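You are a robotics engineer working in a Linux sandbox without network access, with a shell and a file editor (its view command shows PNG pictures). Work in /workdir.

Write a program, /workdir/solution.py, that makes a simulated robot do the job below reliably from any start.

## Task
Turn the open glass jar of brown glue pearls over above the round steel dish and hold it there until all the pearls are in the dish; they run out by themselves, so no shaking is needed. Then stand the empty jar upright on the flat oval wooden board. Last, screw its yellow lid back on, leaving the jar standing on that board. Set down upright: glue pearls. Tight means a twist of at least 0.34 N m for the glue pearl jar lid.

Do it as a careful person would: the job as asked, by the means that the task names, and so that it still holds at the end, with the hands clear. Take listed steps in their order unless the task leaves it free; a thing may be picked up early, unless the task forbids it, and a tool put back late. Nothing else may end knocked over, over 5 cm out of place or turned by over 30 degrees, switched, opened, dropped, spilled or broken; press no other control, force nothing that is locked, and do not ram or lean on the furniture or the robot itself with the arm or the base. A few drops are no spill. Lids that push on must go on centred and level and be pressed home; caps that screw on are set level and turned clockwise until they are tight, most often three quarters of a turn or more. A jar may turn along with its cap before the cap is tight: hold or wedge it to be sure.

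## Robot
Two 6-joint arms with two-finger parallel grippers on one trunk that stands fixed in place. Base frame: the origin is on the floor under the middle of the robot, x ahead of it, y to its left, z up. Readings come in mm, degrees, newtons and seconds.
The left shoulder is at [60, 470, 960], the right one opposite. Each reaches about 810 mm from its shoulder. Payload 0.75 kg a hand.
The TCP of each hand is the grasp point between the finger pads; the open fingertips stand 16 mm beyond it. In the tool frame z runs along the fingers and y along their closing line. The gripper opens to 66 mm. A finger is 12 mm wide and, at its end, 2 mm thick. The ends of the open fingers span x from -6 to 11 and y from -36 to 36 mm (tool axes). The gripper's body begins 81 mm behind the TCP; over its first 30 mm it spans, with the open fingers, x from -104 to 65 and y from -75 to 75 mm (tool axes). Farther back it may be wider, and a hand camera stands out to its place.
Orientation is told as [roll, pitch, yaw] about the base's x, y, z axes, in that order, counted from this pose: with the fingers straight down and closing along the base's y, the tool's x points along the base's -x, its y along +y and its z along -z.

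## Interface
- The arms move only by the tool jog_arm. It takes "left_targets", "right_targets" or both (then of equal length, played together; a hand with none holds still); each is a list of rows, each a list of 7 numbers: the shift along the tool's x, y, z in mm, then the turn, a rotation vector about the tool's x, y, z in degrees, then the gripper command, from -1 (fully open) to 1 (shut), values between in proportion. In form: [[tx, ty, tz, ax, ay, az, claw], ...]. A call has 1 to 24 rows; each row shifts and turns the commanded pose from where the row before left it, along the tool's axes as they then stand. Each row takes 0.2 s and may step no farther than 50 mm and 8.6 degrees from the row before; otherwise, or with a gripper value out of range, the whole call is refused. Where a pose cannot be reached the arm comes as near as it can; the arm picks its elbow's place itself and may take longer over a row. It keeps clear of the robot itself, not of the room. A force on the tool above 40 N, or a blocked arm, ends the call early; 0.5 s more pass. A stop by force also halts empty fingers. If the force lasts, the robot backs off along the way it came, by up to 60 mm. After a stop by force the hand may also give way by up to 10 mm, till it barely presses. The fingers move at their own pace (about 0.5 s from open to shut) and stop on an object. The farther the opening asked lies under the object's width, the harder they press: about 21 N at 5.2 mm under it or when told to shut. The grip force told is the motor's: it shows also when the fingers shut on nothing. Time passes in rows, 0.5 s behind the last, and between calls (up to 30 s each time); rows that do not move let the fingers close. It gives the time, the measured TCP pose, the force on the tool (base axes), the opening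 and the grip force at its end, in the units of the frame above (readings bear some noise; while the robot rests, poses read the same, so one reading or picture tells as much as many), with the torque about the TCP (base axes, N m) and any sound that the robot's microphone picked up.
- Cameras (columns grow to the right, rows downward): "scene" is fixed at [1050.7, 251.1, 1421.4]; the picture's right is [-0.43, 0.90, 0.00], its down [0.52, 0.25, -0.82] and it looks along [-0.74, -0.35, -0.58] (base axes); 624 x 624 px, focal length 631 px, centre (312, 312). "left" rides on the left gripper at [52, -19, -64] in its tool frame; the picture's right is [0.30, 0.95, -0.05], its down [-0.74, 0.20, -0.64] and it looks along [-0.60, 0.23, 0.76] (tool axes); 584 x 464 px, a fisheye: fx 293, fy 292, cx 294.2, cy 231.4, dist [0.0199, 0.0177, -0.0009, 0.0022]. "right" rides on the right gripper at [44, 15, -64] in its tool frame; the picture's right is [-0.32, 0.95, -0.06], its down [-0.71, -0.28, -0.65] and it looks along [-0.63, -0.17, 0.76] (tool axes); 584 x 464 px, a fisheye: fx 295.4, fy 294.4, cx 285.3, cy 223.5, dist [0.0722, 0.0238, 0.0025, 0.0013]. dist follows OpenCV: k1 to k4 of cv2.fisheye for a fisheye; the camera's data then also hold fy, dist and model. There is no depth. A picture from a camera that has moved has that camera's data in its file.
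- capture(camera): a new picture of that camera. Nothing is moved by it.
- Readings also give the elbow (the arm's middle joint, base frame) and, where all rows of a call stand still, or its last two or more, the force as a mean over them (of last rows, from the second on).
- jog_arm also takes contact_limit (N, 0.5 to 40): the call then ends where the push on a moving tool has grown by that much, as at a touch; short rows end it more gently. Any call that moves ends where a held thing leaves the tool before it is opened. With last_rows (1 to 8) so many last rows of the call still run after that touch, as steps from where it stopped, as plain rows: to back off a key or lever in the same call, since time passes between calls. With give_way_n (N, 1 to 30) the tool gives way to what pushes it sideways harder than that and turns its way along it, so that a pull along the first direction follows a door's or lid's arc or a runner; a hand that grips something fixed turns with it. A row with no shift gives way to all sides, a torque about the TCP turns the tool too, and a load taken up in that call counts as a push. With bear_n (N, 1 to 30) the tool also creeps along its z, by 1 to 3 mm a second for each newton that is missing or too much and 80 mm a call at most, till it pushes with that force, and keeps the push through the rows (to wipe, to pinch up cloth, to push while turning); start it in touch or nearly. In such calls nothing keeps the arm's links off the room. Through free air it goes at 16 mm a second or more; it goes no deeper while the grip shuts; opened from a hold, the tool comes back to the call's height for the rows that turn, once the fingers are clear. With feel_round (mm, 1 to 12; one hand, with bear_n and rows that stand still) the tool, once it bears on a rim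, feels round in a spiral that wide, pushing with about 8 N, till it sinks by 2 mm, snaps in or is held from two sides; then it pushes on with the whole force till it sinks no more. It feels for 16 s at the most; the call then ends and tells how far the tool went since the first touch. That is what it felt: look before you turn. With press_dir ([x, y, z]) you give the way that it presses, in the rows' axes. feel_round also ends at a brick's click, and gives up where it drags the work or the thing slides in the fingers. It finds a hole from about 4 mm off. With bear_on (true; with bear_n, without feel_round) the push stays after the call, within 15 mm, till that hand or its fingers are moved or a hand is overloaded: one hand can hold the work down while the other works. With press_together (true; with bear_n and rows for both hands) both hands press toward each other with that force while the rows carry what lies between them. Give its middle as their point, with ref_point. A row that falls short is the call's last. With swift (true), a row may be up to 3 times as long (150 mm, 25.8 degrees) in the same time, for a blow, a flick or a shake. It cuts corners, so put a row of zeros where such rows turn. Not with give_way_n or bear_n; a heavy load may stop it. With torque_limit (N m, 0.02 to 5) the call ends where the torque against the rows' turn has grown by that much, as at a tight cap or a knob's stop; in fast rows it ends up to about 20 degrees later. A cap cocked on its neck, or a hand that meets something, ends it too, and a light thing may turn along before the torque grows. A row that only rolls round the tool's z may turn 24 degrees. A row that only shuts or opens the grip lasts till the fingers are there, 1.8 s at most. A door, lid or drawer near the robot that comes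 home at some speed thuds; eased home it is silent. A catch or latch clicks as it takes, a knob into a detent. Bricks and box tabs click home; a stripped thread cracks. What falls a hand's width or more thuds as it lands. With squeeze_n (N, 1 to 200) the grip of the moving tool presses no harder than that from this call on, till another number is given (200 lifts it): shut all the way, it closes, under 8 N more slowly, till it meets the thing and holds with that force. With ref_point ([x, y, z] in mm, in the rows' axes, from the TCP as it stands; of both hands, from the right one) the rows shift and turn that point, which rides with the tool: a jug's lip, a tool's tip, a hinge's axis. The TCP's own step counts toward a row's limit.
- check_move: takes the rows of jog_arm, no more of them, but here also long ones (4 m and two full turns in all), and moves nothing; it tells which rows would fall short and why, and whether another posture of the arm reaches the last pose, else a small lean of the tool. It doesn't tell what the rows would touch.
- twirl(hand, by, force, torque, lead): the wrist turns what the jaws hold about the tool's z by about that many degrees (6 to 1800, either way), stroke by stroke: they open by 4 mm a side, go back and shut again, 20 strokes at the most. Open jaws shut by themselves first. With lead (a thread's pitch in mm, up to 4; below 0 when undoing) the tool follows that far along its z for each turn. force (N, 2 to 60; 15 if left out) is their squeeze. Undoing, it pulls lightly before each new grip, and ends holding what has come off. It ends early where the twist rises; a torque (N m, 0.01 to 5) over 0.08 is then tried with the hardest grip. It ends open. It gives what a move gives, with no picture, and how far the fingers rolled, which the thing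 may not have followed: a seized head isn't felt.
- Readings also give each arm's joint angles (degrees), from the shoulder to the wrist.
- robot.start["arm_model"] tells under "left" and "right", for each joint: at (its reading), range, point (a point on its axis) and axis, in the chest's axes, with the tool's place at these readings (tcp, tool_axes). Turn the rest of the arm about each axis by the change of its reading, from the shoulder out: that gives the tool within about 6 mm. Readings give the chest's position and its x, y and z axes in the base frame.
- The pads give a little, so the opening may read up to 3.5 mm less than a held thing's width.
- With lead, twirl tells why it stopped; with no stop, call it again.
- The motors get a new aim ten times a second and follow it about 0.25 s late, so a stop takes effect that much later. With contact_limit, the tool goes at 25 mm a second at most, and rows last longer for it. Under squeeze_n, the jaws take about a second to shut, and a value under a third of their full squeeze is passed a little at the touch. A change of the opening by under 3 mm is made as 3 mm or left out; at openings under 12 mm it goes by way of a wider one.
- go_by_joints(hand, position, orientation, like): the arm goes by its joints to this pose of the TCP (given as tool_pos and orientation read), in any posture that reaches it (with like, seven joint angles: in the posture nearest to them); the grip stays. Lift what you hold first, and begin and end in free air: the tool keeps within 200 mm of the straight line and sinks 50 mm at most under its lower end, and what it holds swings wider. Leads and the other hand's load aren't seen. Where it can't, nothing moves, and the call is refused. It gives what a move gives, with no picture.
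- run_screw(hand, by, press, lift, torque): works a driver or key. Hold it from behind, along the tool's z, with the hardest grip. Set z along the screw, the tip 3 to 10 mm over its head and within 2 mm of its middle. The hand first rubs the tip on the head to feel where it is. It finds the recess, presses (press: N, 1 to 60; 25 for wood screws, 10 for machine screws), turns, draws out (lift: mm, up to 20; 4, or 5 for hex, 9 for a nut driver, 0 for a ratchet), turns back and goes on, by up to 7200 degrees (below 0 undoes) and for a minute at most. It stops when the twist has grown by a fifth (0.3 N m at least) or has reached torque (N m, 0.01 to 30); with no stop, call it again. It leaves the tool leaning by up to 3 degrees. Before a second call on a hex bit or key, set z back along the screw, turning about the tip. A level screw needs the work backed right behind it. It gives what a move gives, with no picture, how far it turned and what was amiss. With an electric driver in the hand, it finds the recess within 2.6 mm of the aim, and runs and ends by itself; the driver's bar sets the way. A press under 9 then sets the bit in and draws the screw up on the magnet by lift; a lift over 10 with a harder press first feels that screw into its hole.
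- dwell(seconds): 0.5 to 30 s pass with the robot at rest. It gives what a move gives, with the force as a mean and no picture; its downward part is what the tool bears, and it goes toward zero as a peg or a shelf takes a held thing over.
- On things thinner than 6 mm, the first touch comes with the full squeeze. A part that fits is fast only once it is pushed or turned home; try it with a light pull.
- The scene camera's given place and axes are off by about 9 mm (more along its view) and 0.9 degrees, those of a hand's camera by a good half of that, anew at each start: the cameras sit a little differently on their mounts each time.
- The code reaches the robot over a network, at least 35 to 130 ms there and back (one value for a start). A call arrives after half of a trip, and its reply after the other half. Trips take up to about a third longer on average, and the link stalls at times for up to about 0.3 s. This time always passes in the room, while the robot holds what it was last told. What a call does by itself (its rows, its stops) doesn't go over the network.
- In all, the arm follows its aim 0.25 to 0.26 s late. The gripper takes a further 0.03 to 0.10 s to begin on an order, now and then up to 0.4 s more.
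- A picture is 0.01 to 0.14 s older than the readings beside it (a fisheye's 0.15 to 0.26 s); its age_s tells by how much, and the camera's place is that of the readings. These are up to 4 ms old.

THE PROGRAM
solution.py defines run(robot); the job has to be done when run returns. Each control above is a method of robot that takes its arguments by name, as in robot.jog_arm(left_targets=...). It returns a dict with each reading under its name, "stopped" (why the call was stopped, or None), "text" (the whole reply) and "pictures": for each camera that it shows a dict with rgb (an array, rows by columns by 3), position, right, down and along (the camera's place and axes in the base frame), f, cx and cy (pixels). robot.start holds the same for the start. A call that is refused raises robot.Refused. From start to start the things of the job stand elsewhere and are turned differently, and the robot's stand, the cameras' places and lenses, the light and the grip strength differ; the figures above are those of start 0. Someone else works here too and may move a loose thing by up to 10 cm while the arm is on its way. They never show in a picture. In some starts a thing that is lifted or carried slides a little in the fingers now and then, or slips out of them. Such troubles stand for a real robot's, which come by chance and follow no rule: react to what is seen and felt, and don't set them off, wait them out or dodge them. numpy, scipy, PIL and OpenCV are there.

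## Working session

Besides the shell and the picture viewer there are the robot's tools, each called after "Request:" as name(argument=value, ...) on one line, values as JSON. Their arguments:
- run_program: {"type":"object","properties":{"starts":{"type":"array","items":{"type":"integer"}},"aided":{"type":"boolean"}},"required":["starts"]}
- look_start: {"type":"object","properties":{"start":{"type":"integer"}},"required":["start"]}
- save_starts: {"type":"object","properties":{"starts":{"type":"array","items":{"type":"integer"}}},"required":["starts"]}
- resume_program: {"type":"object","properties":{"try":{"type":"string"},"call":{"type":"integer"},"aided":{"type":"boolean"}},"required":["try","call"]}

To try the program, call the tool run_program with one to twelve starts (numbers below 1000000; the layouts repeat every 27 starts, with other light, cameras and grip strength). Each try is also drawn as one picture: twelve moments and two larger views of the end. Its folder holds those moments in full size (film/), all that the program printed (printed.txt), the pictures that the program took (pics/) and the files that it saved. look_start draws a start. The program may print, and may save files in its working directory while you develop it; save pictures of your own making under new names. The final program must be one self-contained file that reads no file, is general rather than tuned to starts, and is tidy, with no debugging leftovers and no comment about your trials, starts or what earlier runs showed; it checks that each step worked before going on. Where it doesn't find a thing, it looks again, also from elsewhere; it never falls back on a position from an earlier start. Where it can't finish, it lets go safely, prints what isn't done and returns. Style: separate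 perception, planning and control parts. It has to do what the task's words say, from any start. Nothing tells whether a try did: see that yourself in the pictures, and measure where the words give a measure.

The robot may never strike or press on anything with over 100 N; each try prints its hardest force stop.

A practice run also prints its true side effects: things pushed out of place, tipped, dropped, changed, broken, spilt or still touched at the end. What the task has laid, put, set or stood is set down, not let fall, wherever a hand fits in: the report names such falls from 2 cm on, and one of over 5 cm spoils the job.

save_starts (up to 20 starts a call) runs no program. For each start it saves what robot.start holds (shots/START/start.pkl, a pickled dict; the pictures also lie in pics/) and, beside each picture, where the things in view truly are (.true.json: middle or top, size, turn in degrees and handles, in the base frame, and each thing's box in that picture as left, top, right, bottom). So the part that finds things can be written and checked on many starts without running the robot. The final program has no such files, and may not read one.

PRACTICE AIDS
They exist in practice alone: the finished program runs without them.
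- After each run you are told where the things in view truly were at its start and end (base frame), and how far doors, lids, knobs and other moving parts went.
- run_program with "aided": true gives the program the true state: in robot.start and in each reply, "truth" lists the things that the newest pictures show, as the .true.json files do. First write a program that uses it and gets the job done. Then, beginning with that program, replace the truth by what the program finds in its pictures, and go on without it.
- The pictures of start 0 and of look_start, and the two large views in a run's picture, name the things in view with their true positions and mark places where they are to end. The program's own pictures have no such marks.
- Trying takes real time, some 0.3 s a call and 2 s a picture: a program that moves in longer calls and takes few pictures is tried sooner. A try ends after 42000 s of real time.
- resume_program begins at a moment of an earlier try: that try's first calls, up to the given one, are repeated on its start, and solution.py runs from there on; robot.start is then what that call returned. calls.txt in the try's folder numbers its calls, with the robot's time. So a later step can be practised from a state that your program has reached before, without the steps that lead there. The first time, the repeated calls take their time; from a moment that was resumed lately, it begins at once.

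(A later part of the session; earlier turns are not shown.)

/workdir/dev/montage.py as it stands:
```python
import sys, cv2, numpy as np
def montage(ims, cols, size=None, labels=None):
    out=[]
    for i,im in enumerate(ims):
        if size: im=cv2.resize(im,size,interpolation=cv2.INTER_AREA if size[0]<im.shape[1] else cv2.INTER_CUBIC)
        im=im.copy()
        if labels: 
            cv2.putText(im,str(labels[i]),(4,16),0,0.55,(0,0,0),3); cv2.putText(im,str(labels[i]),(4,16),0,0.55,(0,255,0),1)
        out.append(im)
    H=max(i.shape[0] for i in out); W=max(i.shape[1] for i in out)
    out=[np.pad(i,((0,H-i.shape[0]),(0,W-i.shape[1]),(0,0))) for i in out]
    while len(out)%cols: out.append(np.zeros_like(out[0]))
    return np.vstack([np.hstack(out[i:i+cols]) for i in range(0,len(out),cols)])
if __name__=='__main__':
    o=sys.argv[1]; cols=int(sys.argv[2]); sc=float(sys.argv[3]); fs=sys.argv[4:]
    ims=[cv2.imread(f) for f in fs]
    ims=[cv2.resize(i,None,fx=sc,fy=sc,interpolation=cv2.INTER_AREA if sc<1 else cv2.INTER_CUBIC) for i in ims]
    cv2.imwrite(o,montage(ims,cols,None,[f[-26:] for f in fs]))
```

```bash
cd /workdir/dev && cat src/e_planning.py src/f_control.py
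```

```text
# ======================================================================================
# Planning
# ======================================================================================

CLUTTER_HEIGHT = 22.0      # what else may lie anywhere on the bench
NECK_HEIGHT = 93.0         # where the jar is gripped; its body is too wide for the fingers
SHOULDER_HEIGHT = 80.0     # the middle of open fingers that rest on the jar's shoulder
LID_SEAT = 89.0            # the height of the lid's foot on the jar
NECK_GRIP = (3, 0, 6)      # where in the tool's frame the neck's axis is held
HOLD_GRIP = (3, 0, 4)      # where the shoulder's
LID_GRIP = (3, 0, 4)       # and where the middle of the lid's top

LOAD_BALLS = {
    "jar": np.vstack([np.c_[30 * compass(10) + 6 * UP, [6] * 10], [(0, 0, 45, 36)],
                      np.c_[24 * compass(10) + 94 * UP, [4] * 10]]),
    "lid": np.c_[23 * compass(10) + 7.5 * UP, [7.5] * 10]}


def holding(place, height, attitude, grip):
    """The tool's pose that puts its grip point this high over a place."""
    return pose(place[:3, 3] + np.multiply.outer(height, UP)) @ attitude @ inv(pose(grip))


def backed(tool, back, up=0.0):
    """A side-on tool, drawn back on the level and raised."""
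    return pose(UP * up - back * unit(tool[..., :3, 2] * [1, 1, 0])) @ tool


def drawn_off(tool):
    """A tool drawn off what is between its fingers: upward if it is steep, else backward."""
    return np.where(tilt(tool)[..., None, None] > 135, raised(tool, 40), backed(tool, 60, 10))


def levelled(attitude, held):
    """The attitude near this one in which a held thing is upright."""
    return pose(rotation=turn_onto((attitude @ held)[:3, 2], UP)) @ attitude


def peeping(tool):
    """From a pose that holds the lid on the jar, one from which the ring shows past the lid."""
    lean = 180 - tilt(tool)[..., None]
    back = np.interp(lean, (0, 20), (20, 0)) * unit(tool[..., :3, 0] * [1, 1, 0])
    return pose(np.interp(lean, (0, 40), (45, 30)) * UP - back) @ tool


def ball_gap(some, others):
    apart = norm(some[..., :, None, :3] - others[..., None, :, :3], axis=-1)
    return (apart - some[..., :, None, 3] - others[..., None, :, 3]).min(axis=(-2, -1))


def cramp(gap, wanted):
    """The cost of a gap that is narrower than wanted."""
    return np.maximum(wanted - gap, 0) ** 2 / 4


def cheapest(costs, what):
    if not np.min(costs) < 300:
        raise Trouble(f"no way found to {what}")
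    return np.argmin(costs)


@dataclass
class Capping:
    """How one hand holds the jar while the other turns the lid from one yaw to another."""
    hold: np.ndarray
    pitch: float
    first_yaw: float
    last_yaw: float


class Planner:
    """Chooses poses and paths that keep within the joints' ranges and clear of the room."""

    def __init__(self, survey, arms):
        self.survey, self.arms = survey, arms

    def room_gap(self, balls, touching=None):
        """The least gap between balls and the bench, the platform, the dish and the jar."""
        x, y, z, radius = np.moveaxis(balls, -1, 0)
        blocks = [(x - PLATFORM_FRONT, z - PLATFORM_TOP)]
        for shape, width, height in ((DISH, DISH.radii[0], DISH.high), (JAR, JAR_RADIUS, 104)):
            if self.survey.knows(shape) and shape is not touching:
                foot = self.survey.place(shape)[:3, 3]
                blocks.append((np.hypot(x - foot[0], y - foot[1]) - width, z - foot[2] - height))
        gaps = [np.where((beside > 0) & (above > 0), np.hypot(beside, above), np.maximum(beside, above))
                for beside, above in blocks]
        return np.min(np.min([z - self.survey.bench - CLUTTER_HEIGHT, *gaps], axis=0) - radius, axis=-1)

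    def gap(self, arm, joints, touching=None, loaded=True):
        """The least gap between an arm at these joint angles and all else."""
        balls = arm.chain.balls(joints)
        if arm.load and loaded:
            load = carried(arm.chain.tool(joints) @ arm.held, LOAD_BALLS[arm.load.name])
            balls = np.concatenate([balls, load], axis=-2)
        other = next(other for other in self.arms.values() if other is not arm)
        return np.minimum(self.room_gap(balls, touching), ball_gap(balls, other.chain.balls(other.joints)))

    def route(self, arm, goal):
        """Joint angles that lead to a pose of the tool, rising on the way if need be."""
        routes, costs = [], []
        ends = arm.chain.joints(np.array([arm.place, goal]))
        wanted = np.minimum(self.gap(arm, ends) - 1, 30)
        for rise, fall in itertools.product((0, 40, 90, 160), repeat=2):
            up = arm.chain.joints(line(arm.place, raised(arm.place, rise)))
            down = arm.chain.joints(line(goal, raised(goal, fall))[::-1])
            count = 2 + int(np.max(np.abs(down[0] - up[-1]) / [3, 3, 3, 6, 6, 6]))
            joints = np.vstack([up[:-1], np.linspace(up[-1], down[0], count), down[1:], ends[1:]])
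            tools = arm.chain.tool(joints)
            least = np.min([np.full(len(tools), 30), wanted[0] + 0.3 * distance(tools, arm.place),
                            wanted[1] + 0.3 * distance(tools, goal)], axis=0)
            lowest, highest = np.minimum(arm.chain.LOWEST, ends.min(axis=0)), np.maximum(arm.chain.HIGHEST, ends.max(axis=0))
            beyond = np.max(np.maximum(lowest - joints, joints - highest)) > 1
            routes.append(joints)
            costs.append(np.inf if beyond else cramp(self.gap(arm, joints), least).max() + (rise + fall) / 100)
        return routes[cheapest(costs, "move the " + arm.hand + " hand")]

    def lookout(self, arm, index=0, target=None):
        """A pose out of the way, with the bench or a target in sight between the fingers."""
        x, y = ((310, 270), (400, 170), (300, 380), (270, 150))[index]
        position = np.array([x, arm.chain.side * y, self.survey.bench + 260])
        target = (520, arm.chain.side * 200, 0) if target is None else target[:3, 3]
        yaw = bearing(target - position) - bearing(FINGERS_DOWN @ -arm.mount[:3, 3])
        return pose(position) @ facing(yaw, 90)

    def take_jar(self, arm):
        """The pose in which a hand, camera up, grips the jar's neck."""
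        jar = self.survey.place(JAR)
        inward, pitch = combinations(np.arange(15, 91, 5), np.arange(20, 39, 3))
        grips = holding(jar, NECK_HEIGHT, facing(arm.chain.heading(jar, inward), pitch, 180), NECK_GRIP)
        joints = arm.chain.joints(np.stack([backed(grips, 70, 90), backed(grips, 45), grips], axis=1))
        costs = (arm.chain.strain(joints) + cramp(self.gap(arm, joints, JAR).min(axis=1), 0)
                 + pitch / 2 + np.abs(inward - 35) / 20)
        return grips[cheapest(costs, "grip the jar")]

    def pour(self, arm, final_tilt):
        """The tool's poses that turn the held jar over with its mouth low above the dish."""
        dish, held = self.survey.place(DISH), arm.held
        upright = tilt(held) - 90
        rolls = np.arange(0, 181, 4)
        pitches = np.interp(rolls, (0, 90, 130, 180), (upright, 10, 6, 180 - final_tilt - upright))
        inward = np.arange(15, 91, 5)[:, None]
        attitudes = facing(arm.chain.heading(dish, inward), pitches, 180 + arm.chain.side * rolls)
        mouths = dish[:3, 3] - 12 * (attitudes @ held)[..., :3, 2] * [1, 1, 0]
        paths = pose(mouths - apply(attitudes @ held, UP * JAR_HEIGHT)) @ attitudes
        heights = np.arange(70, 200, 3)
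        trials = raised(paths[..., None, :, :], heights)
        margins = np.interp(rolls, (0, 90), (28, 16))[:, None]
        clear = ((self.room_gap(carried(trials, HAND_BALLS)) > 8)
                 & (self.room_gap(carried(trials @ held, LOAD_BALLS["jar"])) > margins))
        needed = maximum_filter(heights[clear.argmax(axis=-1)], (1, 3))
        paths = raised(paths, uniform_filter1d(needed * 1.0, 3))
        joints = arm.chain.joints(paths)
        costs = (arm.chain.strain(joints) + cramp(self.gap(arm, joints).min(axis=1), 4)
                 + needed[:, rolls > 100].mean(axis=1) / 3 + np.abs(inward[:, 0] - 35) / 20)
        return paths[cheapest(costs, "turn the jar over above the dish")]

    def stand(self, arm, place):
        """The tool's pose that stands its load upright at a place."""
        level = levelled(facing(0, 0, 180) if arm.load is JAR else facing(0, 90), arm.held)
        inward = np.arange(15, 91, 5) if arm.load is JAR else np.arange(-60, 61, 10)
        tools = holding(place, 0, spin("z", arm.chain.heading(place, inward)) @ level, arm.held[:3, 3])
        joints = arm.chain.joints(np.stack([raised(tools, 50), tools, drawn_off(tools)], axis=1))
        turning = Rotation.from_matrix((inv(arm.place) @ tools)[:, :3, :3]).magnitude()
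        costs = (arm.chain.strain(joints) + np.degrees(turning) / 10
                 + cramp(self.gap(arm, joints[:, 0 if arm.load is LID else 1], loaded=False), 5))
        return tools[cheapest(costs, "set the " + arm.load.name + " down")]

    def spot_on_board(self, capper):
        """The middle of the board, or a little nearer if the lid's hand has far to reach."""
        board = self.survey.place(BOARD)
        toward = (capper.chain.shoulder - board[:3, 3]) * [1, 1, 0]
        local = unit(toward @ board[:3, :3] * [20, 5, 0]) * [20, 5, 0]
        return pose(apply(board, local * np.clip((norm(toward) - 560) / 80, 0, 1) + UP * BOARD_HEIGHT))

    def capping(self, holder, capper, pitches=range(50, 91, 5)):
        """The two hands' attitudes on the jar.

        The turning fingers stay in front of and behind the jar as the holder sees it, so that
        they never meet the holding fingers.
        """
        jar = self.survey.place(JAR)
        inward, dip, pitch, quarter, stroke = combinations(
            np.arange(10, 76, 5), (0, 3), pitches, (-90, 90), range(4))
        first, last = np.array([(35, -35), (35, -5), (20, -20), (5, -35)])[stroke].T
        heading = holder.chain.heading(jar, inward)
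        attitudes = facing(heading, dip)
        holds = holding(jar, SHOULDER_HEIGHT, attitudes, HOLD_GRIP)
        yaws = np.linspace(heading + quarter + first, heading + quarter + last, 3, axis=1)
        turns = holding(jar, LID_SEAT + LID.high, facing(yaws, pitch[:, None]), LID_GRIP)
        ways_in = np.stack([backed(holds, 60, 15), holds], axis=1)
        ways_round = np.concatenate([peeping(turns[:, :1]), turns], axis=1)
        apart = ball_gap(carried(turns, HAND_BALLS), carried(holds[:, None], BODY_BALLS)).min(axis=1)
        costs = (holder.chain.strain(holder.chain.joints(ways_in))
                 + capper.chain.strain(capper.chain.joints(ways_round))
                 + cramp(self.room_gap(carried(ways_in, HAND_BALLS), JAR).min(axis=1), 6)
                 + cramp(apart, 15) + (90 - pitch) / 3 + dip / 3 + (70 - first + last) / 6
                 + np.abs(inward - 30) / 20)
        best = cheapest(costs, "reach the jar with both hands")
        return Capping(attitudes[best], pitch[best], yaws[best, 0], yaws[best, -1])

    def take_lid(self, arm, pitch):
        """The pose in which a hand with this pitch grips the lid."""
        lid = self.survey.place(LID)
        inward = np.arange(-60, 61, 10)
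        grips = holding(lid, LID.high, facing(arm.chain.heading(lid, inward), pitch), LID_GRIP)
        joints = arm.chain.joints(np.stack([raised(grips, 100), grips], axis=1))
        costs = (arm.chain.strain(joints) + np.abs(inward) / 20
                 + cramp(self.room_gap(carried(grips, HAND_BALLS[HAND_BALLS[:, 2] < -40])), 15))
        return grips[cheapest(costs, "grip the lid")]


# ======================================================================================
# Control
# ======================================================================================

class Arm:
    """Moves one arm. Poses are true ones: the survey tells how far the readings are off."""
    PLAY = np.array([0.17, 1.05, 0.4, 0.15, 0.2, 0.15])  # how far friction holds each joint back

    def __init__(self, robot, hand, survey, arms):
        self.robot, self.hand, self.survey, self.arms = robot, hand, survey, arms
        self.chain = Chain(hand)
        self.read(robot.start)
        self.aim_at_rest()
        self.claw = -1.0
        self.mount = None             # the camera's pose in the tool's frame
        self.load = self.held = None  # the shape in the hand, and its pose in the tool's frame

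    def read(self, reply):
        angles = Rotation.from_euler("xyz", reply[self.hand + "_orientation"], degrees=True)
        self.joints_read = self.chain.joints(pose(reply[self.hand + "_tool_pos"], angles.as_matrix() @ FINGERS_DOWN))
        self.opening = reply[self.hand + "_opening"]
        self.torque = np.array(reply[self.hand + "_torque"])

    def aim_at_rest(self):
        """Note that the arm is told to stay where it is, as at the start and after any stop."""
        self.aim = self.chain.tool(self.joints_read)
        self.drag = np.zeros(6)      # which way each joint last moved, from -1 to 1
        self.free_lag = np.zeros(6)  # how far the joints sag behind the aim in free air

    @property
    def joints(self):
        return self.joints_read + self.survey.errors(self.hand)

    @property
    def place(self):
        return self.chain.tool(self.joints)

    @property
    def lag(self):
        return self.chain.joints(self.aim) - self.joints_read

    def play(self, aims, **options):
        """Command these poses one after the other."""
        for first in range(0, len(aims), 24):
            poses = [self.aim, *aims[first:first + 24]]
            rows = [[*step_between(a, b).tolist(), self.claw] for a, b in zip(poses, poses[1:])]
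            try:
                reply = self.robot.jog_arm(**{self.hand + "_targets": rows}, **options)
            except self.robot.Refused as refusal:
                raise Trouble(str(refusal)) from refusal
            self.aim = poses[-1]
            for arm in self.arms.values():
                arm.read(reply)
                if reply["stopped"]:
                    arm.aim_at_rest()
            if reply["stopped"]:
                raise Trouble(reply["stopped"])

    def follow(self, path):
        """Go along these joint angles, commanding ahead of each joint by its play."""
        joints, command, aims = self.joints, self.joints_read + self.lag, [self.aim]
        for following in path:
            drag = np.clip(self.drag + (following - joints) / 0.08, -1, 1)
            command = command + following - joints + self.PLAY * (drag - self.drag)
            joints, self.drag = following, drag
            aims.extend(line(aims[-1], self.chain.tool(command), 45, 8))
        self.play(aims[1:])

    def move(self, goal, stride=15.0):
        """Go straight to a pose, by this much in each row."""
        path = self.chain.joints(line(self.place, goal, stride))
        if np.abs(np.diff([self.joints, *path], axis=0)).max() > 45 or path[:, 2].min() < 25:
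            raise Trouble(f"the {self.hand} arm can't go straight there")
        self.follow(path)

    def settle(self, goal, stride=10.0, tolerance=1.2):
        """Go to a pose in free air and make up for the soft joints; tell how far off it ends."""
        self.move(goal, stride)
        owed = 0.0
        for _ in range(8):
            before = self.place
            if distance(before, goal) < tolerance or owed > 7:
                break
            self.move(goal, stride)
            owed += max(distance(before, goal) - distance(before, self.place), -owed)
        self.free_lag = self.lag - self.PLAY * self.drag
        return distance(self.place, goal)

    def sink(self, goal, depth):
        """Aim this much lower, staying in line with a goal; tell how far the hand fell short."""
        before = self.place
        drift = step_between(before, raised(goal, (before - goal)[2, 3]))
        self.move(raised(before @ nudge(0.6 * drift / max(1, norm(drift) / 2)), -depth))
        return depth - (before - self.place)[2, 3]

    def lower(self, goal, firmness):
        """Sink to a goal's height till the hand is this many mm behind; tell the height left."""
        owed = 0.0
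        while owed < firmness and (self.place - goal)[2, 3] > 0.5:
            owed = max(owed + self.sink(goal, 2.5), 0)
        return (self.place - goal)[2, 3]

    def relax(self, press=0.0):
        """Take the strain out of the arm, but for aiming this much lower than it is."""
        self.drag = np.zeros(6)
        self.play(line(self.aim, raised(self.chain.tool(self.joints_read + self.free_lag), -press)))

    def shut(self, squeeze=200):
        self.claw = 1.0
        self.play([self.aim] * 3, squeeze_n=squeeze)

    def open(self):
        self.claw, self.load = -1.0, None
        self.play([self.aim] * 2)

    def wait(self, seconds):
        reply = self.robot.dwell(seconds=seconds)
        for arm in self.arms.values():
            arm.read(reply)

    def twist(self):
        """The torque against a clockwise turn about the vertical, from the last joint alone."""
        axis = self.chain.tool(self.joints_read)[:3, 2]
        return self.torque @ axis / axis[2]
```

```bash
cd /workdir/dev && cat src/g_task.py; cat rec.py; cat mk.sh; cat ed.py; ls x
```

```text
# ======================================================================================
# The job
# ======================================================================================

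GRIP_WIDTHS = {"jar": (50.0, 58.0), "lid": (56.5, 62.5)}
HOLD_WIDTH = 62.0    # at a smaller opening the holding fingers touch the lid
MOST_SLIDE = 4.0     # a thing that hangs this much too low in the fingers is gripped anew
POURING_TILT = 163.0
TIGHT = 0.6          # N m as read: the twist asked for, the joint's friction and a margin


class Job:
    """Does the steps of the job, each time the first whose result doesn't hold yet."""

    def __init__(self, robot):
        self.survey, self.arms = Survey(), {}
        for hand in HANDS:
            self.arms[hand] = Arm(robot, hand, self.survey, self.arms)
        self.eyes = Eyes(robot, self.survey, self.arms)
        self.planner = Planner(self.survey, self.arms)
        self.pourer, self.capper = self.arms.values()  # the pourer later holds the jar
        self.capping = None
        self.origins = {}
        self.regrips_left = {"jar": 2, "lid": 3}
        self.pours = 0
        self.emptied = self.jar_held = self.lid_on = self.tight = self.checked = False

    @property
    def jar_shape(self):
        return CAPPED if self.lid_on else JAR

    def missing(self):
        in_hand = [arm.load for arm in self.arms.values()]
        shapes = (BOARD, CAPPED) if self.lid_on else (BOARD, JAR, LID) if self.emptied else THINGS
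        return [shape for shape in shapes if not self.survey.knows(shape) and shape not in in_hand]

    def jar_on_board(self):
        survey = self.survey
        return (survey.knows(JAR) and survey.knows(BOARD)
                and BOARD.covers(inv(survey.place(BOARD)) @ survey.place(JAR), 15 if self.lid_on else 28))

    def next_step(self):
        if self.missing():
            return self.find_things
        if not self.emptied:
            return self.pour if self.pourer.load else self.take_jar
        if not self.lid_on and not self.jar_on_board():
            return self.stand_jar if self.pourer.load else self.take_jar
        if self.tight:
            return None if self.checked else self.check_result
        if not self.jar_held:
            return self.hold_jar
        if not self.lid_on:
            return self.set_lid if self.capper.load else self.take_lid
        return self.screw

    def undone(self):
        results = {"pearls in the dish": self.emptied,
                   "jar on the board": self.emptied and self.jar_on_board(),
                   "lid screwed tight": self.tight, "last check": self.checked}
        return [name for name, done in results.items() if not done]

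    # Moves that several steps share

    def travel(self, arm, goal):
        arm.follow(self.planner.route(arm, goal))

    def require(self, shape, *cameras):
        if not self.eyes.see(shape, *cameras):
            self.survey.forget(shape)
            raise Trouble(f"the {shape.name} isn't seen where it was")

    def close_in(self, arm, shape, plan, stages):
        """Bring a hand to its planned pose on a thing by stages, looking again at each."""
        for _ in range(4):
            planned_for, goal = self.survey.place(shape), plan()
            self.travel(arm, stages[0](goal))
            self.require(shape, arm.hand)
            for stage in (*stages[1:], np.array, np.array):
                shift = (self.survey.place(shape) - planned_for)[:3, 3]
                if norm(shift) > 20:
                    break
                arm.settle(stage(pose(shift) @ goal), tolerance=1.2 if stage is np.array else 2.5)
                seen = self.eyes.see(shape, arm.hand)
                shift = (self.survey.place(shape) - planned_for)[:3, 3]
                if seen and distance(arm.place, pose(shift) @ goal) < 1.8:
                    return
            else:
                if distance(arm.place, pose(shift) @ goal) < 4:
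                    return
            arm.move(stages[0](goal))
        raise Trouble(f"the {arm.hand} hand didn't get to the {shape.name}")

    def bring_over(self, arm, shape, plan):
        """Carry a load to its planned pose above a thing, till that is seen to be still there."""
        self.require(shape, "scene")
        for _ in range(4):
            planned_for = self.survey.place(shape)
            self.travel(arm, plan())
            self.check_load(arm)
            self.require(shape, *CAMERAS)
            if distance(planned_for, self.survey.place(shape)) < 15:
                return
        raise Trouble(f"the {shape.name} doesn't stay in place")

    def in_grip(self, arm, shape):
        least, most = GRIP_WIDTHS[shape.name]
        return least < arm.opening < most

    def check_load(self, arm):
        if not self.in_grip(arm, arm.load):
            raise Trouble(f"the {arm.load.name} isn't in the grip")
        return self.eyes.see_load(arm)

    def pick_up(self, arm, shape):
        arm.shut()
        origin = self.origins[shape.name] = self.survey.place(shape)
        arm.load, arm.held = shape, inv(arm.place) @ origin
        self.survey.forget(shape)
        self.check_load(arm)
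        arm.move(raised(arm.place, 45), 8)
        self.check_load(arm)
        self.renew_poor_grip(arm)

    def renew_poor_grip(self, arm):
        """Put a load back to be taken anew if it has slid far; tell whether it had."""
        name = arm.load.name
        grip, height = (NECK_GRIP, NECK_HEIGHT) if arm.load is JAR else (LID_GRIP, LID.high)
        if apply(inv(arm.held), grip)[2] - height < MOST_SLIDE or not self.regrips_left[name]:
            return False
        print(f"The {name} has slid in the fingers; gripping it anew.")
        self.regrips_left[name] -= 1
        self.put_back(arm)
        return True

    def put_back(self, arm):
        origin = self.origins[arm.load.name]
        self.travel(arm, raised(self.planner.stand(arm, origin), 35))
        self.set_down(arm, origin)

    def set_down(self, arm, place):
        """Lower a load onto a place till it is borne, let go and draw back."""
        shape = arm.load
        arm.settle(raised(self.planner.stand(arm, place), 12), tolerance=2)
        self.check_load(arm)
        goal = self.planner.stand(arm, place)
        arm.move(raised(goal, 3), 4)
        if arm.lower(raised(goal, -15), 7) < 1:
            raise Trouble("nothing bears the " + shape.name)
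        arm.relax(1)
        self.survey.put(shape, arm.place @ arm.held, self.eyes.footing(shape, place) or 0, 5)
        self.let_go(arm)
        self.require(shape, arm.hand)

    def let_go(self, arm):
        """Open a hand and draw it off whatever is between its fingers."""
        arm.open()
        arm.move(drawn_off(arm.place), 8)

    def pull_off_holder(self):
        """Lift the holding fingers off the jar's shoulder, then draw them back."""
        arm, self.jar_held = self.pourer, False
        arm.open()
        arm.relax()
        arm.settle(raised(arm.place, 8), 3, 2)
        self.let_go(arm)

    def release_jar(self):
        """Take both hands off the jar; the upper one steadies it, as the lower may be wedged."""
        self.grip_top()
        self.capper.sink(self.capper.place, 5)
        self.pull_off_holder()
        self.capper.lower(raised(self.capper.place, -10), 2)
        self.capper.relax(1)
        self.let_go(self.capper)

    def free_arms(self):
        return [arm for arm in (self.capper, self.pourer)
                if not arm.load and not (arm is self.pourer and self.jar_held)]

    def recover(self):
        """After a trouble, get the hands that don't hold anything well out of the way."""
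        self.pourer.wait(1)
        for arm in (self.capper, self.pourer):
            holds_jar = arm is self.pourer and self.jar_held
            if arm.load and self.in_grip(arm, arm.load):
                arm.move(raised(arm.place, 20), 8)
            elif holds_jar and arm.opening >= HOLD_WIDTH and self.survey.knows(JAR):
                arm.relax()
                self.press_jar()
            else:
                self.pull_off_holder() if holds_jar else self.let_go(arm)
                self.travel(arm, self.planner.lookout(arm))

    # The steps

    def find_things(self):
        views = [self.eyes.look(hand) for hand in HANDS]
        for index in range(4):
            for arm in self.free_arms():
                self.travel(arm, self.planner.lookout(arm, index))
            views += [self.eyes.look(camera) for camera in CAMERAS]
            if all([self.eyes.discover(views, shape) for shape in self.missing()]):
                break
        else:
            raise Trouble("not found: " + ", ".join(shape.name for shape in self.missing()))
        if not self.origins:
            lid_left = self.survey.place(LID)[1, 3] > self.survey.place(JAR)[1, 3]
            self.capper, self.pourer = map(self.arms.get, HANDS if lid_left else HANDS[::-1])

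    def take_jar(self):
        arm = self.pourer
        if self.jar_held:
            self.release_jar()
        self.travel(self.capper, self.planner.lookout(self.capper, target=self.survey.place(BOARD)))
        self.close_in(arm, JAR, lambda: self.planner.take_jar(arm),
                      [lambda grip: backed(grip, 70, 90), lambda grip: backed(grip, 40, 10)])
        self.pick_up(arm, JAR)

    def pour(self):
        arm = self.pourer
        self.bring_over(arm, DISH, lambda: self.planner.pour(arm, POURING_TILT)[0])
        if self.renew_poor_grip(arm):
            return
        path = self.planner.pour(arm, POURING_TILT)
        arm.settle(path[0], tolerance=3)
        arm.follow(arm.chain.joints(path[:18]))
        self.check_load(arm)
        arm.settle(path[17], tolerance=3)
        slow = [p for a, b in zip(path[17:], path[18:]) for p in line(a, b, 20, 2.4)]
        arm.follow(arm.chain.joints(np.array(slow)))
        arm.wait(6)
        self.check_load(arm)
        arm.follow(arm.chain.joints(raised(path[::-1], 15)))
        self.emptied, self.pours = True, self.pours + 1
        self.check_load(arm)

    def stand_jar(self):
        arm = self.pourer

        def spot():
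            return self.planner.spot_on_board(self.capper)

        self.bring_over(arm, BOARD, lambda: raised(self.planner.stand(arm, spot()), 35))
        self.set_down(arm, spot())
        if pearls_show(self.eyes.look(arm.hand), self.survey.place(JAR)) and self.pours < 3:
            print("Pearls are left in the jar.")
            self.emptied = False

    def hold_pose(self, above):
        return holding(self.survey.place(JAR), SHOULDER_HEIGHT + above, self.capping.hold, HOLD_GRIP)

    def press_jar(self):
        self.pourer.lower(self.hold_pose(-8), 5)
        for _ in range(5):
            self.pourer.sink(self.hold_pose(0), 5)

    def hold_jar(self):
        """Press the open fingers onto the jar's shoulder, below the lid's seat, and shut them."""
        arm = self.pourer

        def plan():
            self.capping = self.planner.capping(arm, self.capper)
            return self.hold_pose(8)

        if self.capper.load:
            self.put_back(self.capper)
        self.close_in(arm, self.jar_shape, plan,
                      [lambda hold: backed(hold, 70, 5), lambda hold: backed(hold, 35, 2)])
        self.jar_held = True
        self.press_jar()
        arm.shut()
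        if arm.opening < HOLD_WIDTH:
            raise Trouble("the jar isn't held by its shoulder")

    def take_lid(self):
        arm = self.capper
        self.close_in(arm, LID, lambda: self.planner.take_lid(arm, self.capping.pitch),
                      [lambda grip: raised(grip, 100), lambda grip: raised(grip, 25)])
        self.pick_up(arm, LID)

    def lid_pose(self, height):
        """The tool's pose that holds the lid level and centred, at this height over the jar's foot."""
        attitude = levelled(facing(self.capping.first_yaw, self.capping.pitch), self.capper.held)
        return holding(self.survey.place(JAR), height, attitude, self.capper.held[:3, 3])

    def centre_lid(self):
        for _ in range(6):
            lid = self.eyes.see_lid_from_below(self.pourer, self.capper)
            if norm(lid[:2, 3]) < 0.8 and tilt(lid) < 1.5 and lid[2, 3] < JAR_HEIGHT + 5:
                return
            self.capper.settle(self.lid_pose(JAR_HEIGHT + 3), 4, 0.7)

    def lower_lid(self):
        """Ease the lid down over the neck; tell whether it is seen to sit there."""
        owed = 0.0
        while owed < 10:
            owed = max(owed + self.capper.sink(self.lid_pose(LID_SEAT), 3), 0)
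            lid = self.eyes.see_lid_from_below(self.pourer, self.capper)
            if lid[2, 3] < LID_SEAT + 1.5:
                return tilt(lid) < 3.5 and norm(lid[:2, 3]) < 3
        return False

    def set_lid(self):
        arm = self.capper
        self.bring_over(arm, JAR, lambda: peeping(self.lid_pose(LID_SEAT)))
        for _ in range(4):
            arm.settle(self.lid_pose(JAR_HEIGHT + 9), 5, 2)
            self.check_load(arm)
            if self.renew_poor_grip(arm):
                return
            self.centre_lid()
            if self.lower_lid():
                arm.sink(arm.place, 3)
                arm.load, self.lid_on = None, True
                return
            arm.relax()
        raise Trouble("the lid doesn't sit on the jar's neck")

    def turning_pose(self, yaws):
        return holding(self.survey.place(JAR), CAPPED.high, facing(yaws, self.capping.pitch), LID_GRIP)

    def stroke(self):
        """Turn the gripped lid clockwise till it is tight or the stroke ends; tell how far."""
        arm, axis = self.capper, pose(self.survey.place(JAR)[:3, 3])
        if not self.in_grip(arm, LID):
            raise Trouble("the lid isn't in the grip")
        for turned in np.arange(10, self.capping.first_yaw - self.capping.last_yaw + 1, 10):
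            arm.follow(arm.chain.joints(axis @ spin("z", [-5, -10]) @ inv(axis) @ arm.place))
            if arm.twist() > TIGHT:
                return turned, self.pourer.opening >= HOLD_WIDTH
        return turned, False

    def grip_top(self):
        if not self.in_grip(self.capper, LID):
            self.close_in(self.capper, self.jar_shape, lambda: self.turning_pose(self.capping.first_yaw), [peeping])
            self.capper.shut()

    def screw(self):
        arm, first_yaw = self.capper, self.capping.first_yaw
        self.grip_top()
        times_tight = 0
        for _ in range(20):
            turned, tight = self.stroke()
            times_tight = times_tight + 1 if tight else 0
            arm.open()
            if times_tight == 2:
                self.tight = True
                arm.shut()
                return
            if self.pourer.opening < HOLD_WIDTH + 2:
                self.pourer.open()
                self.pourer.shut()
            arm.follow(arm.chain.joints(self.turning_pose(np.linspace(first_yaw - turned, first_yaw, 12))))
            self.survey.loosen(JAR, 1)
            self.eyes.see(CAPPED, self.pourer.hand, arm.hand)
            arm.settle(self.turning_pose(first_yaw), tolerance=1.5)
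            arm.shut()
        raise Trouble("the lid doesn't get tight")

    def check_result(self):
        if self.jar_held:
            self.release_jar()
        for arm in self.free_arms():
            self.travel(arm, self.planner.lookout(arm, target=self.survey.place(JAR)))
        self.survey.loosen(JAR, 3)
        self.require(CAPPED, *CAMERAS)
        self.checked = True

    def give_up(self):
        """The moves that leave the hands empty and clear."""
        for arm in (self.capper, self.pourer):
            if arm.load and self.in_grip(arm, arm.load):
                yield lambda: self.put_back(arm)
        if self.jar_held:
            yield self.release_jar
        if self.jar_held:
            yield self.pull_off_holder
        yield self.recover


def attempt(action):
    """Run an action; tell whether it went without trouble."""
    try:
        action()
        return True
    except Trouble as trouble:
        print("Trouble:", trouble)
        return False


def run(robot):
    job, troubles = Job(robot), 0
    while job.next_step() and troubles < 8:
        if not attempt(job.next_step()):
            troubles += 1
            attempt(job.recover)
    if job.undone():
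        for action in job.give_up():
            attempt(action)
        print("Not done:", ", ".join(job.undone()))


# ---- development recorder ----
import pickle as _pk, functools as _ft
np.set_printoptions(precision=1,suppress=True,linewidth=220)
_N={'glue pearl jar':'jar','screw dish':'dish','oval beech plaque':'board','glue pearl jar lid':'lid'}
_G=dict(truth={},views=[],ev=[])
class _Rec:
    def __init__(s, robot):
        s.r=robot; s.start=robot.start; s.Refused=robot.Refused; s.log=[('start',{},robot.start)]; s.note(robot.start)
    def note(s,o): _G['truth'].update({_N.get(t['name'],t['name']):t for t in o.get('truth',[])})
    def __getattr__(s, n):
        f=getattr(s.r,n)
        def g(**k):
            try: o=f(**k)
            except s.r.Refused as e:
                print('REFUSED',n,e); raise
            s.log.append((n,k,{a:b for a,b in o.items() if a!='pictures'})); s.note(o)
            if o.get('stopped'): _p('STOP',o['stopped'][:230],{a:b for a,b in o.items() if 'went' in a})
            for l in o.get('text','').split('\n'):
                if 'sound' in l or 'heard' in l or 'thud' in l: _p('SOUND',l[:150])
            return o
        return g
_F=open('dbg.txt','w')
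def _p(*a): _print(f"[{len(_G['r'].log)-1}]",*a,file=_F,flush=True)
_print=print
def print(*a): _p('PRINT',*a); _print(*a)
def _tr(*names): return ' '.join(f"{n}{[int(x) for x in t['centre']]}y{t['yaw']:.0f}t{t['tilt']}" for n,t in _G['truth'].items() if n in names)
def _wrap(cls,name,after=None,before=None):
    f=getattr(cls,name)
    @_ft.wraps(f)
    def g(*a,**k):
        if before: before(*a,**k)
        r=f(*a,**k)
        if after: after(r,*a,**k)
        return r
    setattr(cls,name,g)
def _pack(v): return v if isinstance(v,tuple) else (v.cam,v.call,{a:b for a,b in v.picture.items() if a!='rgb'},v.place,cv2.imencode('.png',np.minimum(v.depth,60000).astype(np.uint16))[1])
def _look(v,e,camera,*a,**k): v.cam=camera; v.call=len(_G['r'].log)-1; v.idx=len(_G['views']); _G['views'][-1:]=[_pack(x) for x in _G['views'][-1:]]+[v]
_wrap(Eyes,'look',_look)
def _learn(ok,S,v,sh,f):
    W=v.place@f.seen; t=_G['truth'].get(sh.name); P=S.place(sh)[:3,3]
    _G['ev'].append((v.idx,'learn',[k for k,x in globals().items() if x is sh][0],f.seen,ok))
    _p(f"  {v.cam[0]}#{v.idx} {sh.name} {'ok' if ok else 'REJ'} v{f.in_view:.2f} s{f.support:.2f} q{quality(v,sh,f):.2f} top",apply(W,UP*sh.high)-UP*sh.high,'n',np.degrees(W[:2,2]),'->',P,'err',P-[*t['centre'][:2],t['foot_top_z'][0]] if t else '')
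_wrap(Survey,'learn',_learn)
def _track(f,v,sh,*a,**k): _G['fit']=(f,sh)
_wrap_g=track
def track(*a,**k):
    f=_wrap_g(*a,**k); _track(f,*a); return f
def _sight(ok,e,v,sh):
    f,sh=_G['fit']
    if not ok:
        _p(f'  {v.cam[0]}#{v.idx} {sh.name} NOT SEEN v{f.in_view:.2f} s{f.support:.2f}'); _G['ev'].append((v.idx,'miss',[k for k,x in globals().items() if x is sh][0],inv(v.place)@e.survey.place(sh),False))
_wrap(Eyes,'confirm',_sight)
_wrap(Eyes,'discover',lambda ok,e,v,sh,*a:_p('discover',sh.name,ok,len(a),_tr(sh.name)))
_wrap(Planner,'capping',lambda c,*a,**k:_p('capping pitch',c.pitch,'stroke',round(c.first_yaw-c.last_yaw)))
def _load(ok,e,arm):
    v=_G['views'][-1]; ok=bool(ok); sh,H=arm.load,arm.held; W=arm.place@H; _G['ev'].append((v.idx,'load',[k for k,x in globals().items() if x is sh][0],inv(v.place)@W,ok))
    _p(f"  {v.cam[0]}#{v.idx} load {sh.name} {'ok' if ok else 'NOT SEEN'} w{arm.opening} slid{apply(inv(H),NECK_GRIP if sh is JAR else LID_GRIP)[2]-(NECK_HEIGHT if sh is JAR else 14.5):.1f}",apply(H,UP*(94 if sh is JAR else 14.5)),f'pitch {tilt(H)-90:.1f} roll {np.degrees(H[1,2]):.1f} tilt {tilt(W):.1f}',_tr(sh.name))
_wrap(Eyes,'see_load',_load)
def _st(tag):
    def f(r,arm,*a,**k):
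        R=[x[2] for x in _G['r'].log if 't' in x[2]][-1]
        _p(f"{tag} {arm.hand[0]} t{R['t']:.0f}",'' if r is None else round(float(r),2),arm.place[:3,3],'F',np.round(R[arm.hand+'_force']).astype(int),'w',[x.opening for x in arm.arms.values()],_tr('jar','lid'))
    return f
for _n in('settle','shut','open','relax','twist','lower'): _wrap(Arm,_n,_st(_n))
for _n in('find_things','take_jar','pour','stand_jar','take_lid','hold_jar','set_lid','screw','recover','put_back','check_result'): _wrap(Job,_n,None,lambda *a,_n=_n,**k:_p('=====',_n))
def _below(lid,e,h,c):
    v=_G['views'][-1]; T=_G['truth']; f,_=_G['fit']; _G['ev']+=[(v.idx,'load','LID_FROM_BELOW',f.seen,True)]
    R=[x[2] for x in _G['r'].log if c.hand+'_force' in x[2]][-1]
    _p(f'  {v.cam[0]}#{v.idx} below s{f.support:.2f}',lid[:3,3],f'tilt {tilt(lid):.1f} true',np.subtract(T['lid']['centre'],T['jar']['centre'])+[0,0,41.5] if T else '',T and T['lid']['tilt'],'F',R[c.hand+'_force'])
_wrap(Eyes,'see_lid_from_below',_below)
_run=run
def run(robot):
    r=_G['r']=_Rec(robot)
    try: _run(r)
    except Exception as e:
        import traceback; _p(traceback.format_exc()); print('CRASH',repr(e)[:200])
    finally:
        _pk.dump([(n,k,{a:b for a,b in o.items() if a!='pictures'}) for n,k,o in r.log],open('log.pkl','wb'))
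        _pk.dump(([_pack(v) for v in _G['views']],_G['ev']),open('views.pkl','wb'))
        import resource,time; _p('END mem',resource.getrusage(resource.RUSAGE_SELF).ru_maxrss//1000,'cpu',round(time.process_time()))
cd /workdir/dev; if [ "$1" = final ]; then cat src/*.py > ../solution.py; else cat src/*.py $1 rec.py > ../solution.py; fi; python3 -m py_compile ../solution.py; rm -rf ../__pycache__
def sub(f,a,b,n=1):
    f='/workdir/dev/'+f; s=open(f).read(); assert s.count(a)>=1,(f,a); open(f,'w').write(s.replace(a,b) if n==0 else s.replace(a,b,n))
def block(f,start,end,new):
    f='/workdir/dev/'+f; s=open(f).read(); a=s.index(start); b=s.index(end,a) if end else len(s); open(f,'w').write(s[:a]+new+s[b:])
A,B,C,D,E,F,G=['src/'+n+'.py' for n in 'a_geometry b_robot c_pictures d_survey e_planning f_control g_task'.split()]
base.py
base2.py
e1.py
e10.py
e11.py
e12.py
e2.py
e3.py
e4.py
e5.py
e6.py
e7.py
e8.py
e9.py
model1.py
per.py
press.py
resume.py
see.py
```

```bash
cd /workdir && ls; ls -d runs/* 2>/dev/null | tail -15; cat dev/sm.py; cat dev/lib.py | head -60
```

```text
dev
pics
runs
shots
solution.py
start0
tmp
runs/031_start6
runs/031_start7
runs/031_start9
runs/032_start14
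runs/032_start17
runs/032_start18
runs/032_start19
runs/032_start20
runs/032_start21
runs/032_start22
runs/032_start23
runs/032_start24
runs/032_start25
runs/032_start26
runs/032_start27
import sys,re,glob
for pat in sys.argv[1:]:
  for d in sorted(glob.glob('/workdir/runs/'+pat.replace('_','_start')+('' if '_' in pat else '*')),key=lambda d:(d.split('_')[0],int(d.split('start')[1]))):
    out=[];tw=[];last=None
    for l in open(d+'/dbg.txt'):
        if '=====' in l: out.append('|'+{'find_things':'F','take_jar':'TJ','pour':'P','stand_jar':'SJ','hold_jar':'H','take_lid':'TL','set_lid':'SL','screw':'S','check_result':'C'}.get(l.split()[-1],l.split()[-1])); last=None
        m=re.search(r'load (\w+) (ok|NOT SEEN) w\S+ slid(\S+) .*pitch (\S+) roll (\S+)',l)
        if m:
            if m[2]!='ok': out.append('?')
            elif last is None or abs(float(m[3])-last[0])>1.5 or abs(float(m[4])-last[1])>3:
                last=(float(m[3]),float(m[4])); out.append('%.0f/%.0f'%last)
        if 'below' in l: out.append('.')
        if 'capping' in l: out.append('p%s/%s'%(l.split()[3],l.split()[5]))
        if 'PRINT' in l: out.append('<'+l.split('PRINT ')[1].strip().replace('; the commanded pose is now the measured one','').replace('Trouble: ','').replace('the held thing left the tool','LEFT').replace('stopped in ','').replace(' in the fingers; gripping it anew.','')[:60]+l.split()[0]+'>')
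        if 'SOUND' in l: out.append('THUD'+l.split()[0])
        if 'Traceback' in l: out.append('CRASH')
        if '] twist' in l: tw.append(float(l.split()[4]))
        if 'END' in l: out.append(' '.join(l.split()[2:]))
    print(d.split('/')[-1][:3]+'_'+d.split('start')[1],' '.join(out).replace('. ','.'),'tw',len(tw),tw[-4:])
import glob
from geo import json,pickle,sys,load,loadlog,captures,allthings,short,draw,toolR,IDX
from montage import montage
for f in sorted(glob.glob('/workdir/dev/src/*.py')): exec(compile(open(f).read(),f,'exec'))
SH={'jar':JAR,'lid':LID,'dish':DISH,'board':BOARD}
def tpose(o): return pose([*o['centre'][:2],o['foot_top_z'][0]],turn(UP*o['yaw']))
def toolT(r,h): return pose(r[h+'_tool_pos'],toolR(r[h+'_orientation']))
def overlay(view,items,sc=1,crop=None):
    im=cv2.resize(view.picture['rgb'][...,::-1],None,fx=sc,fy=sc,interpolation=cv2.INTER_CUBIC)
    for shape,seen in items:
        _,px,n,_=view.trace(shape,seen)
        for u in px:
            if np.abs(u).max()<5000: cv2.circle(im,tuple(np.round(((u+.5)*sc-.5)*16).astype(int).tolist()),14,(255,0,0),-1,cv2.LINE_AA,4)
    if crop:
        c=np.clip((px.mean(0)*sc).astype(int),0,im.shape[1::-1]); im=np.pad(im,((crop,crop),(crop,crop),(0,0)))[c[1]:c[1]+2*crop,c[0]:c[0]+2*crop]
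    return im
def loadviews(run):
    d=glob.glob(f'/workdir/runs/{run}*')[0] if '_' not in run else f'/workdir/runs/{run.replace("_","_start")}'
    V,ev=pickle.load(open(d+'/views.pkl','rb')); files=sorted(f for f in glob.glob(d+'/pics/*.png') if '/000_' not in f); out=[]
    assert len(files)==len(V),(len(files),len(V))
    class Lazy:
        def __len__(s): return len(V)
        def __getitem__(s,i):
            cam,call,p,place,op=V[i]; v=View(dict(p,rgb=cv2.imread(files[i])[...,::-1])); v.place=place; v.depth=cv2.imdecode(op,-1).astype(np.float32); v.cam=cam; v.call=call; v.ev=[e for e in ev if e[0]==i]; return v
    return Lazy(),ev
```

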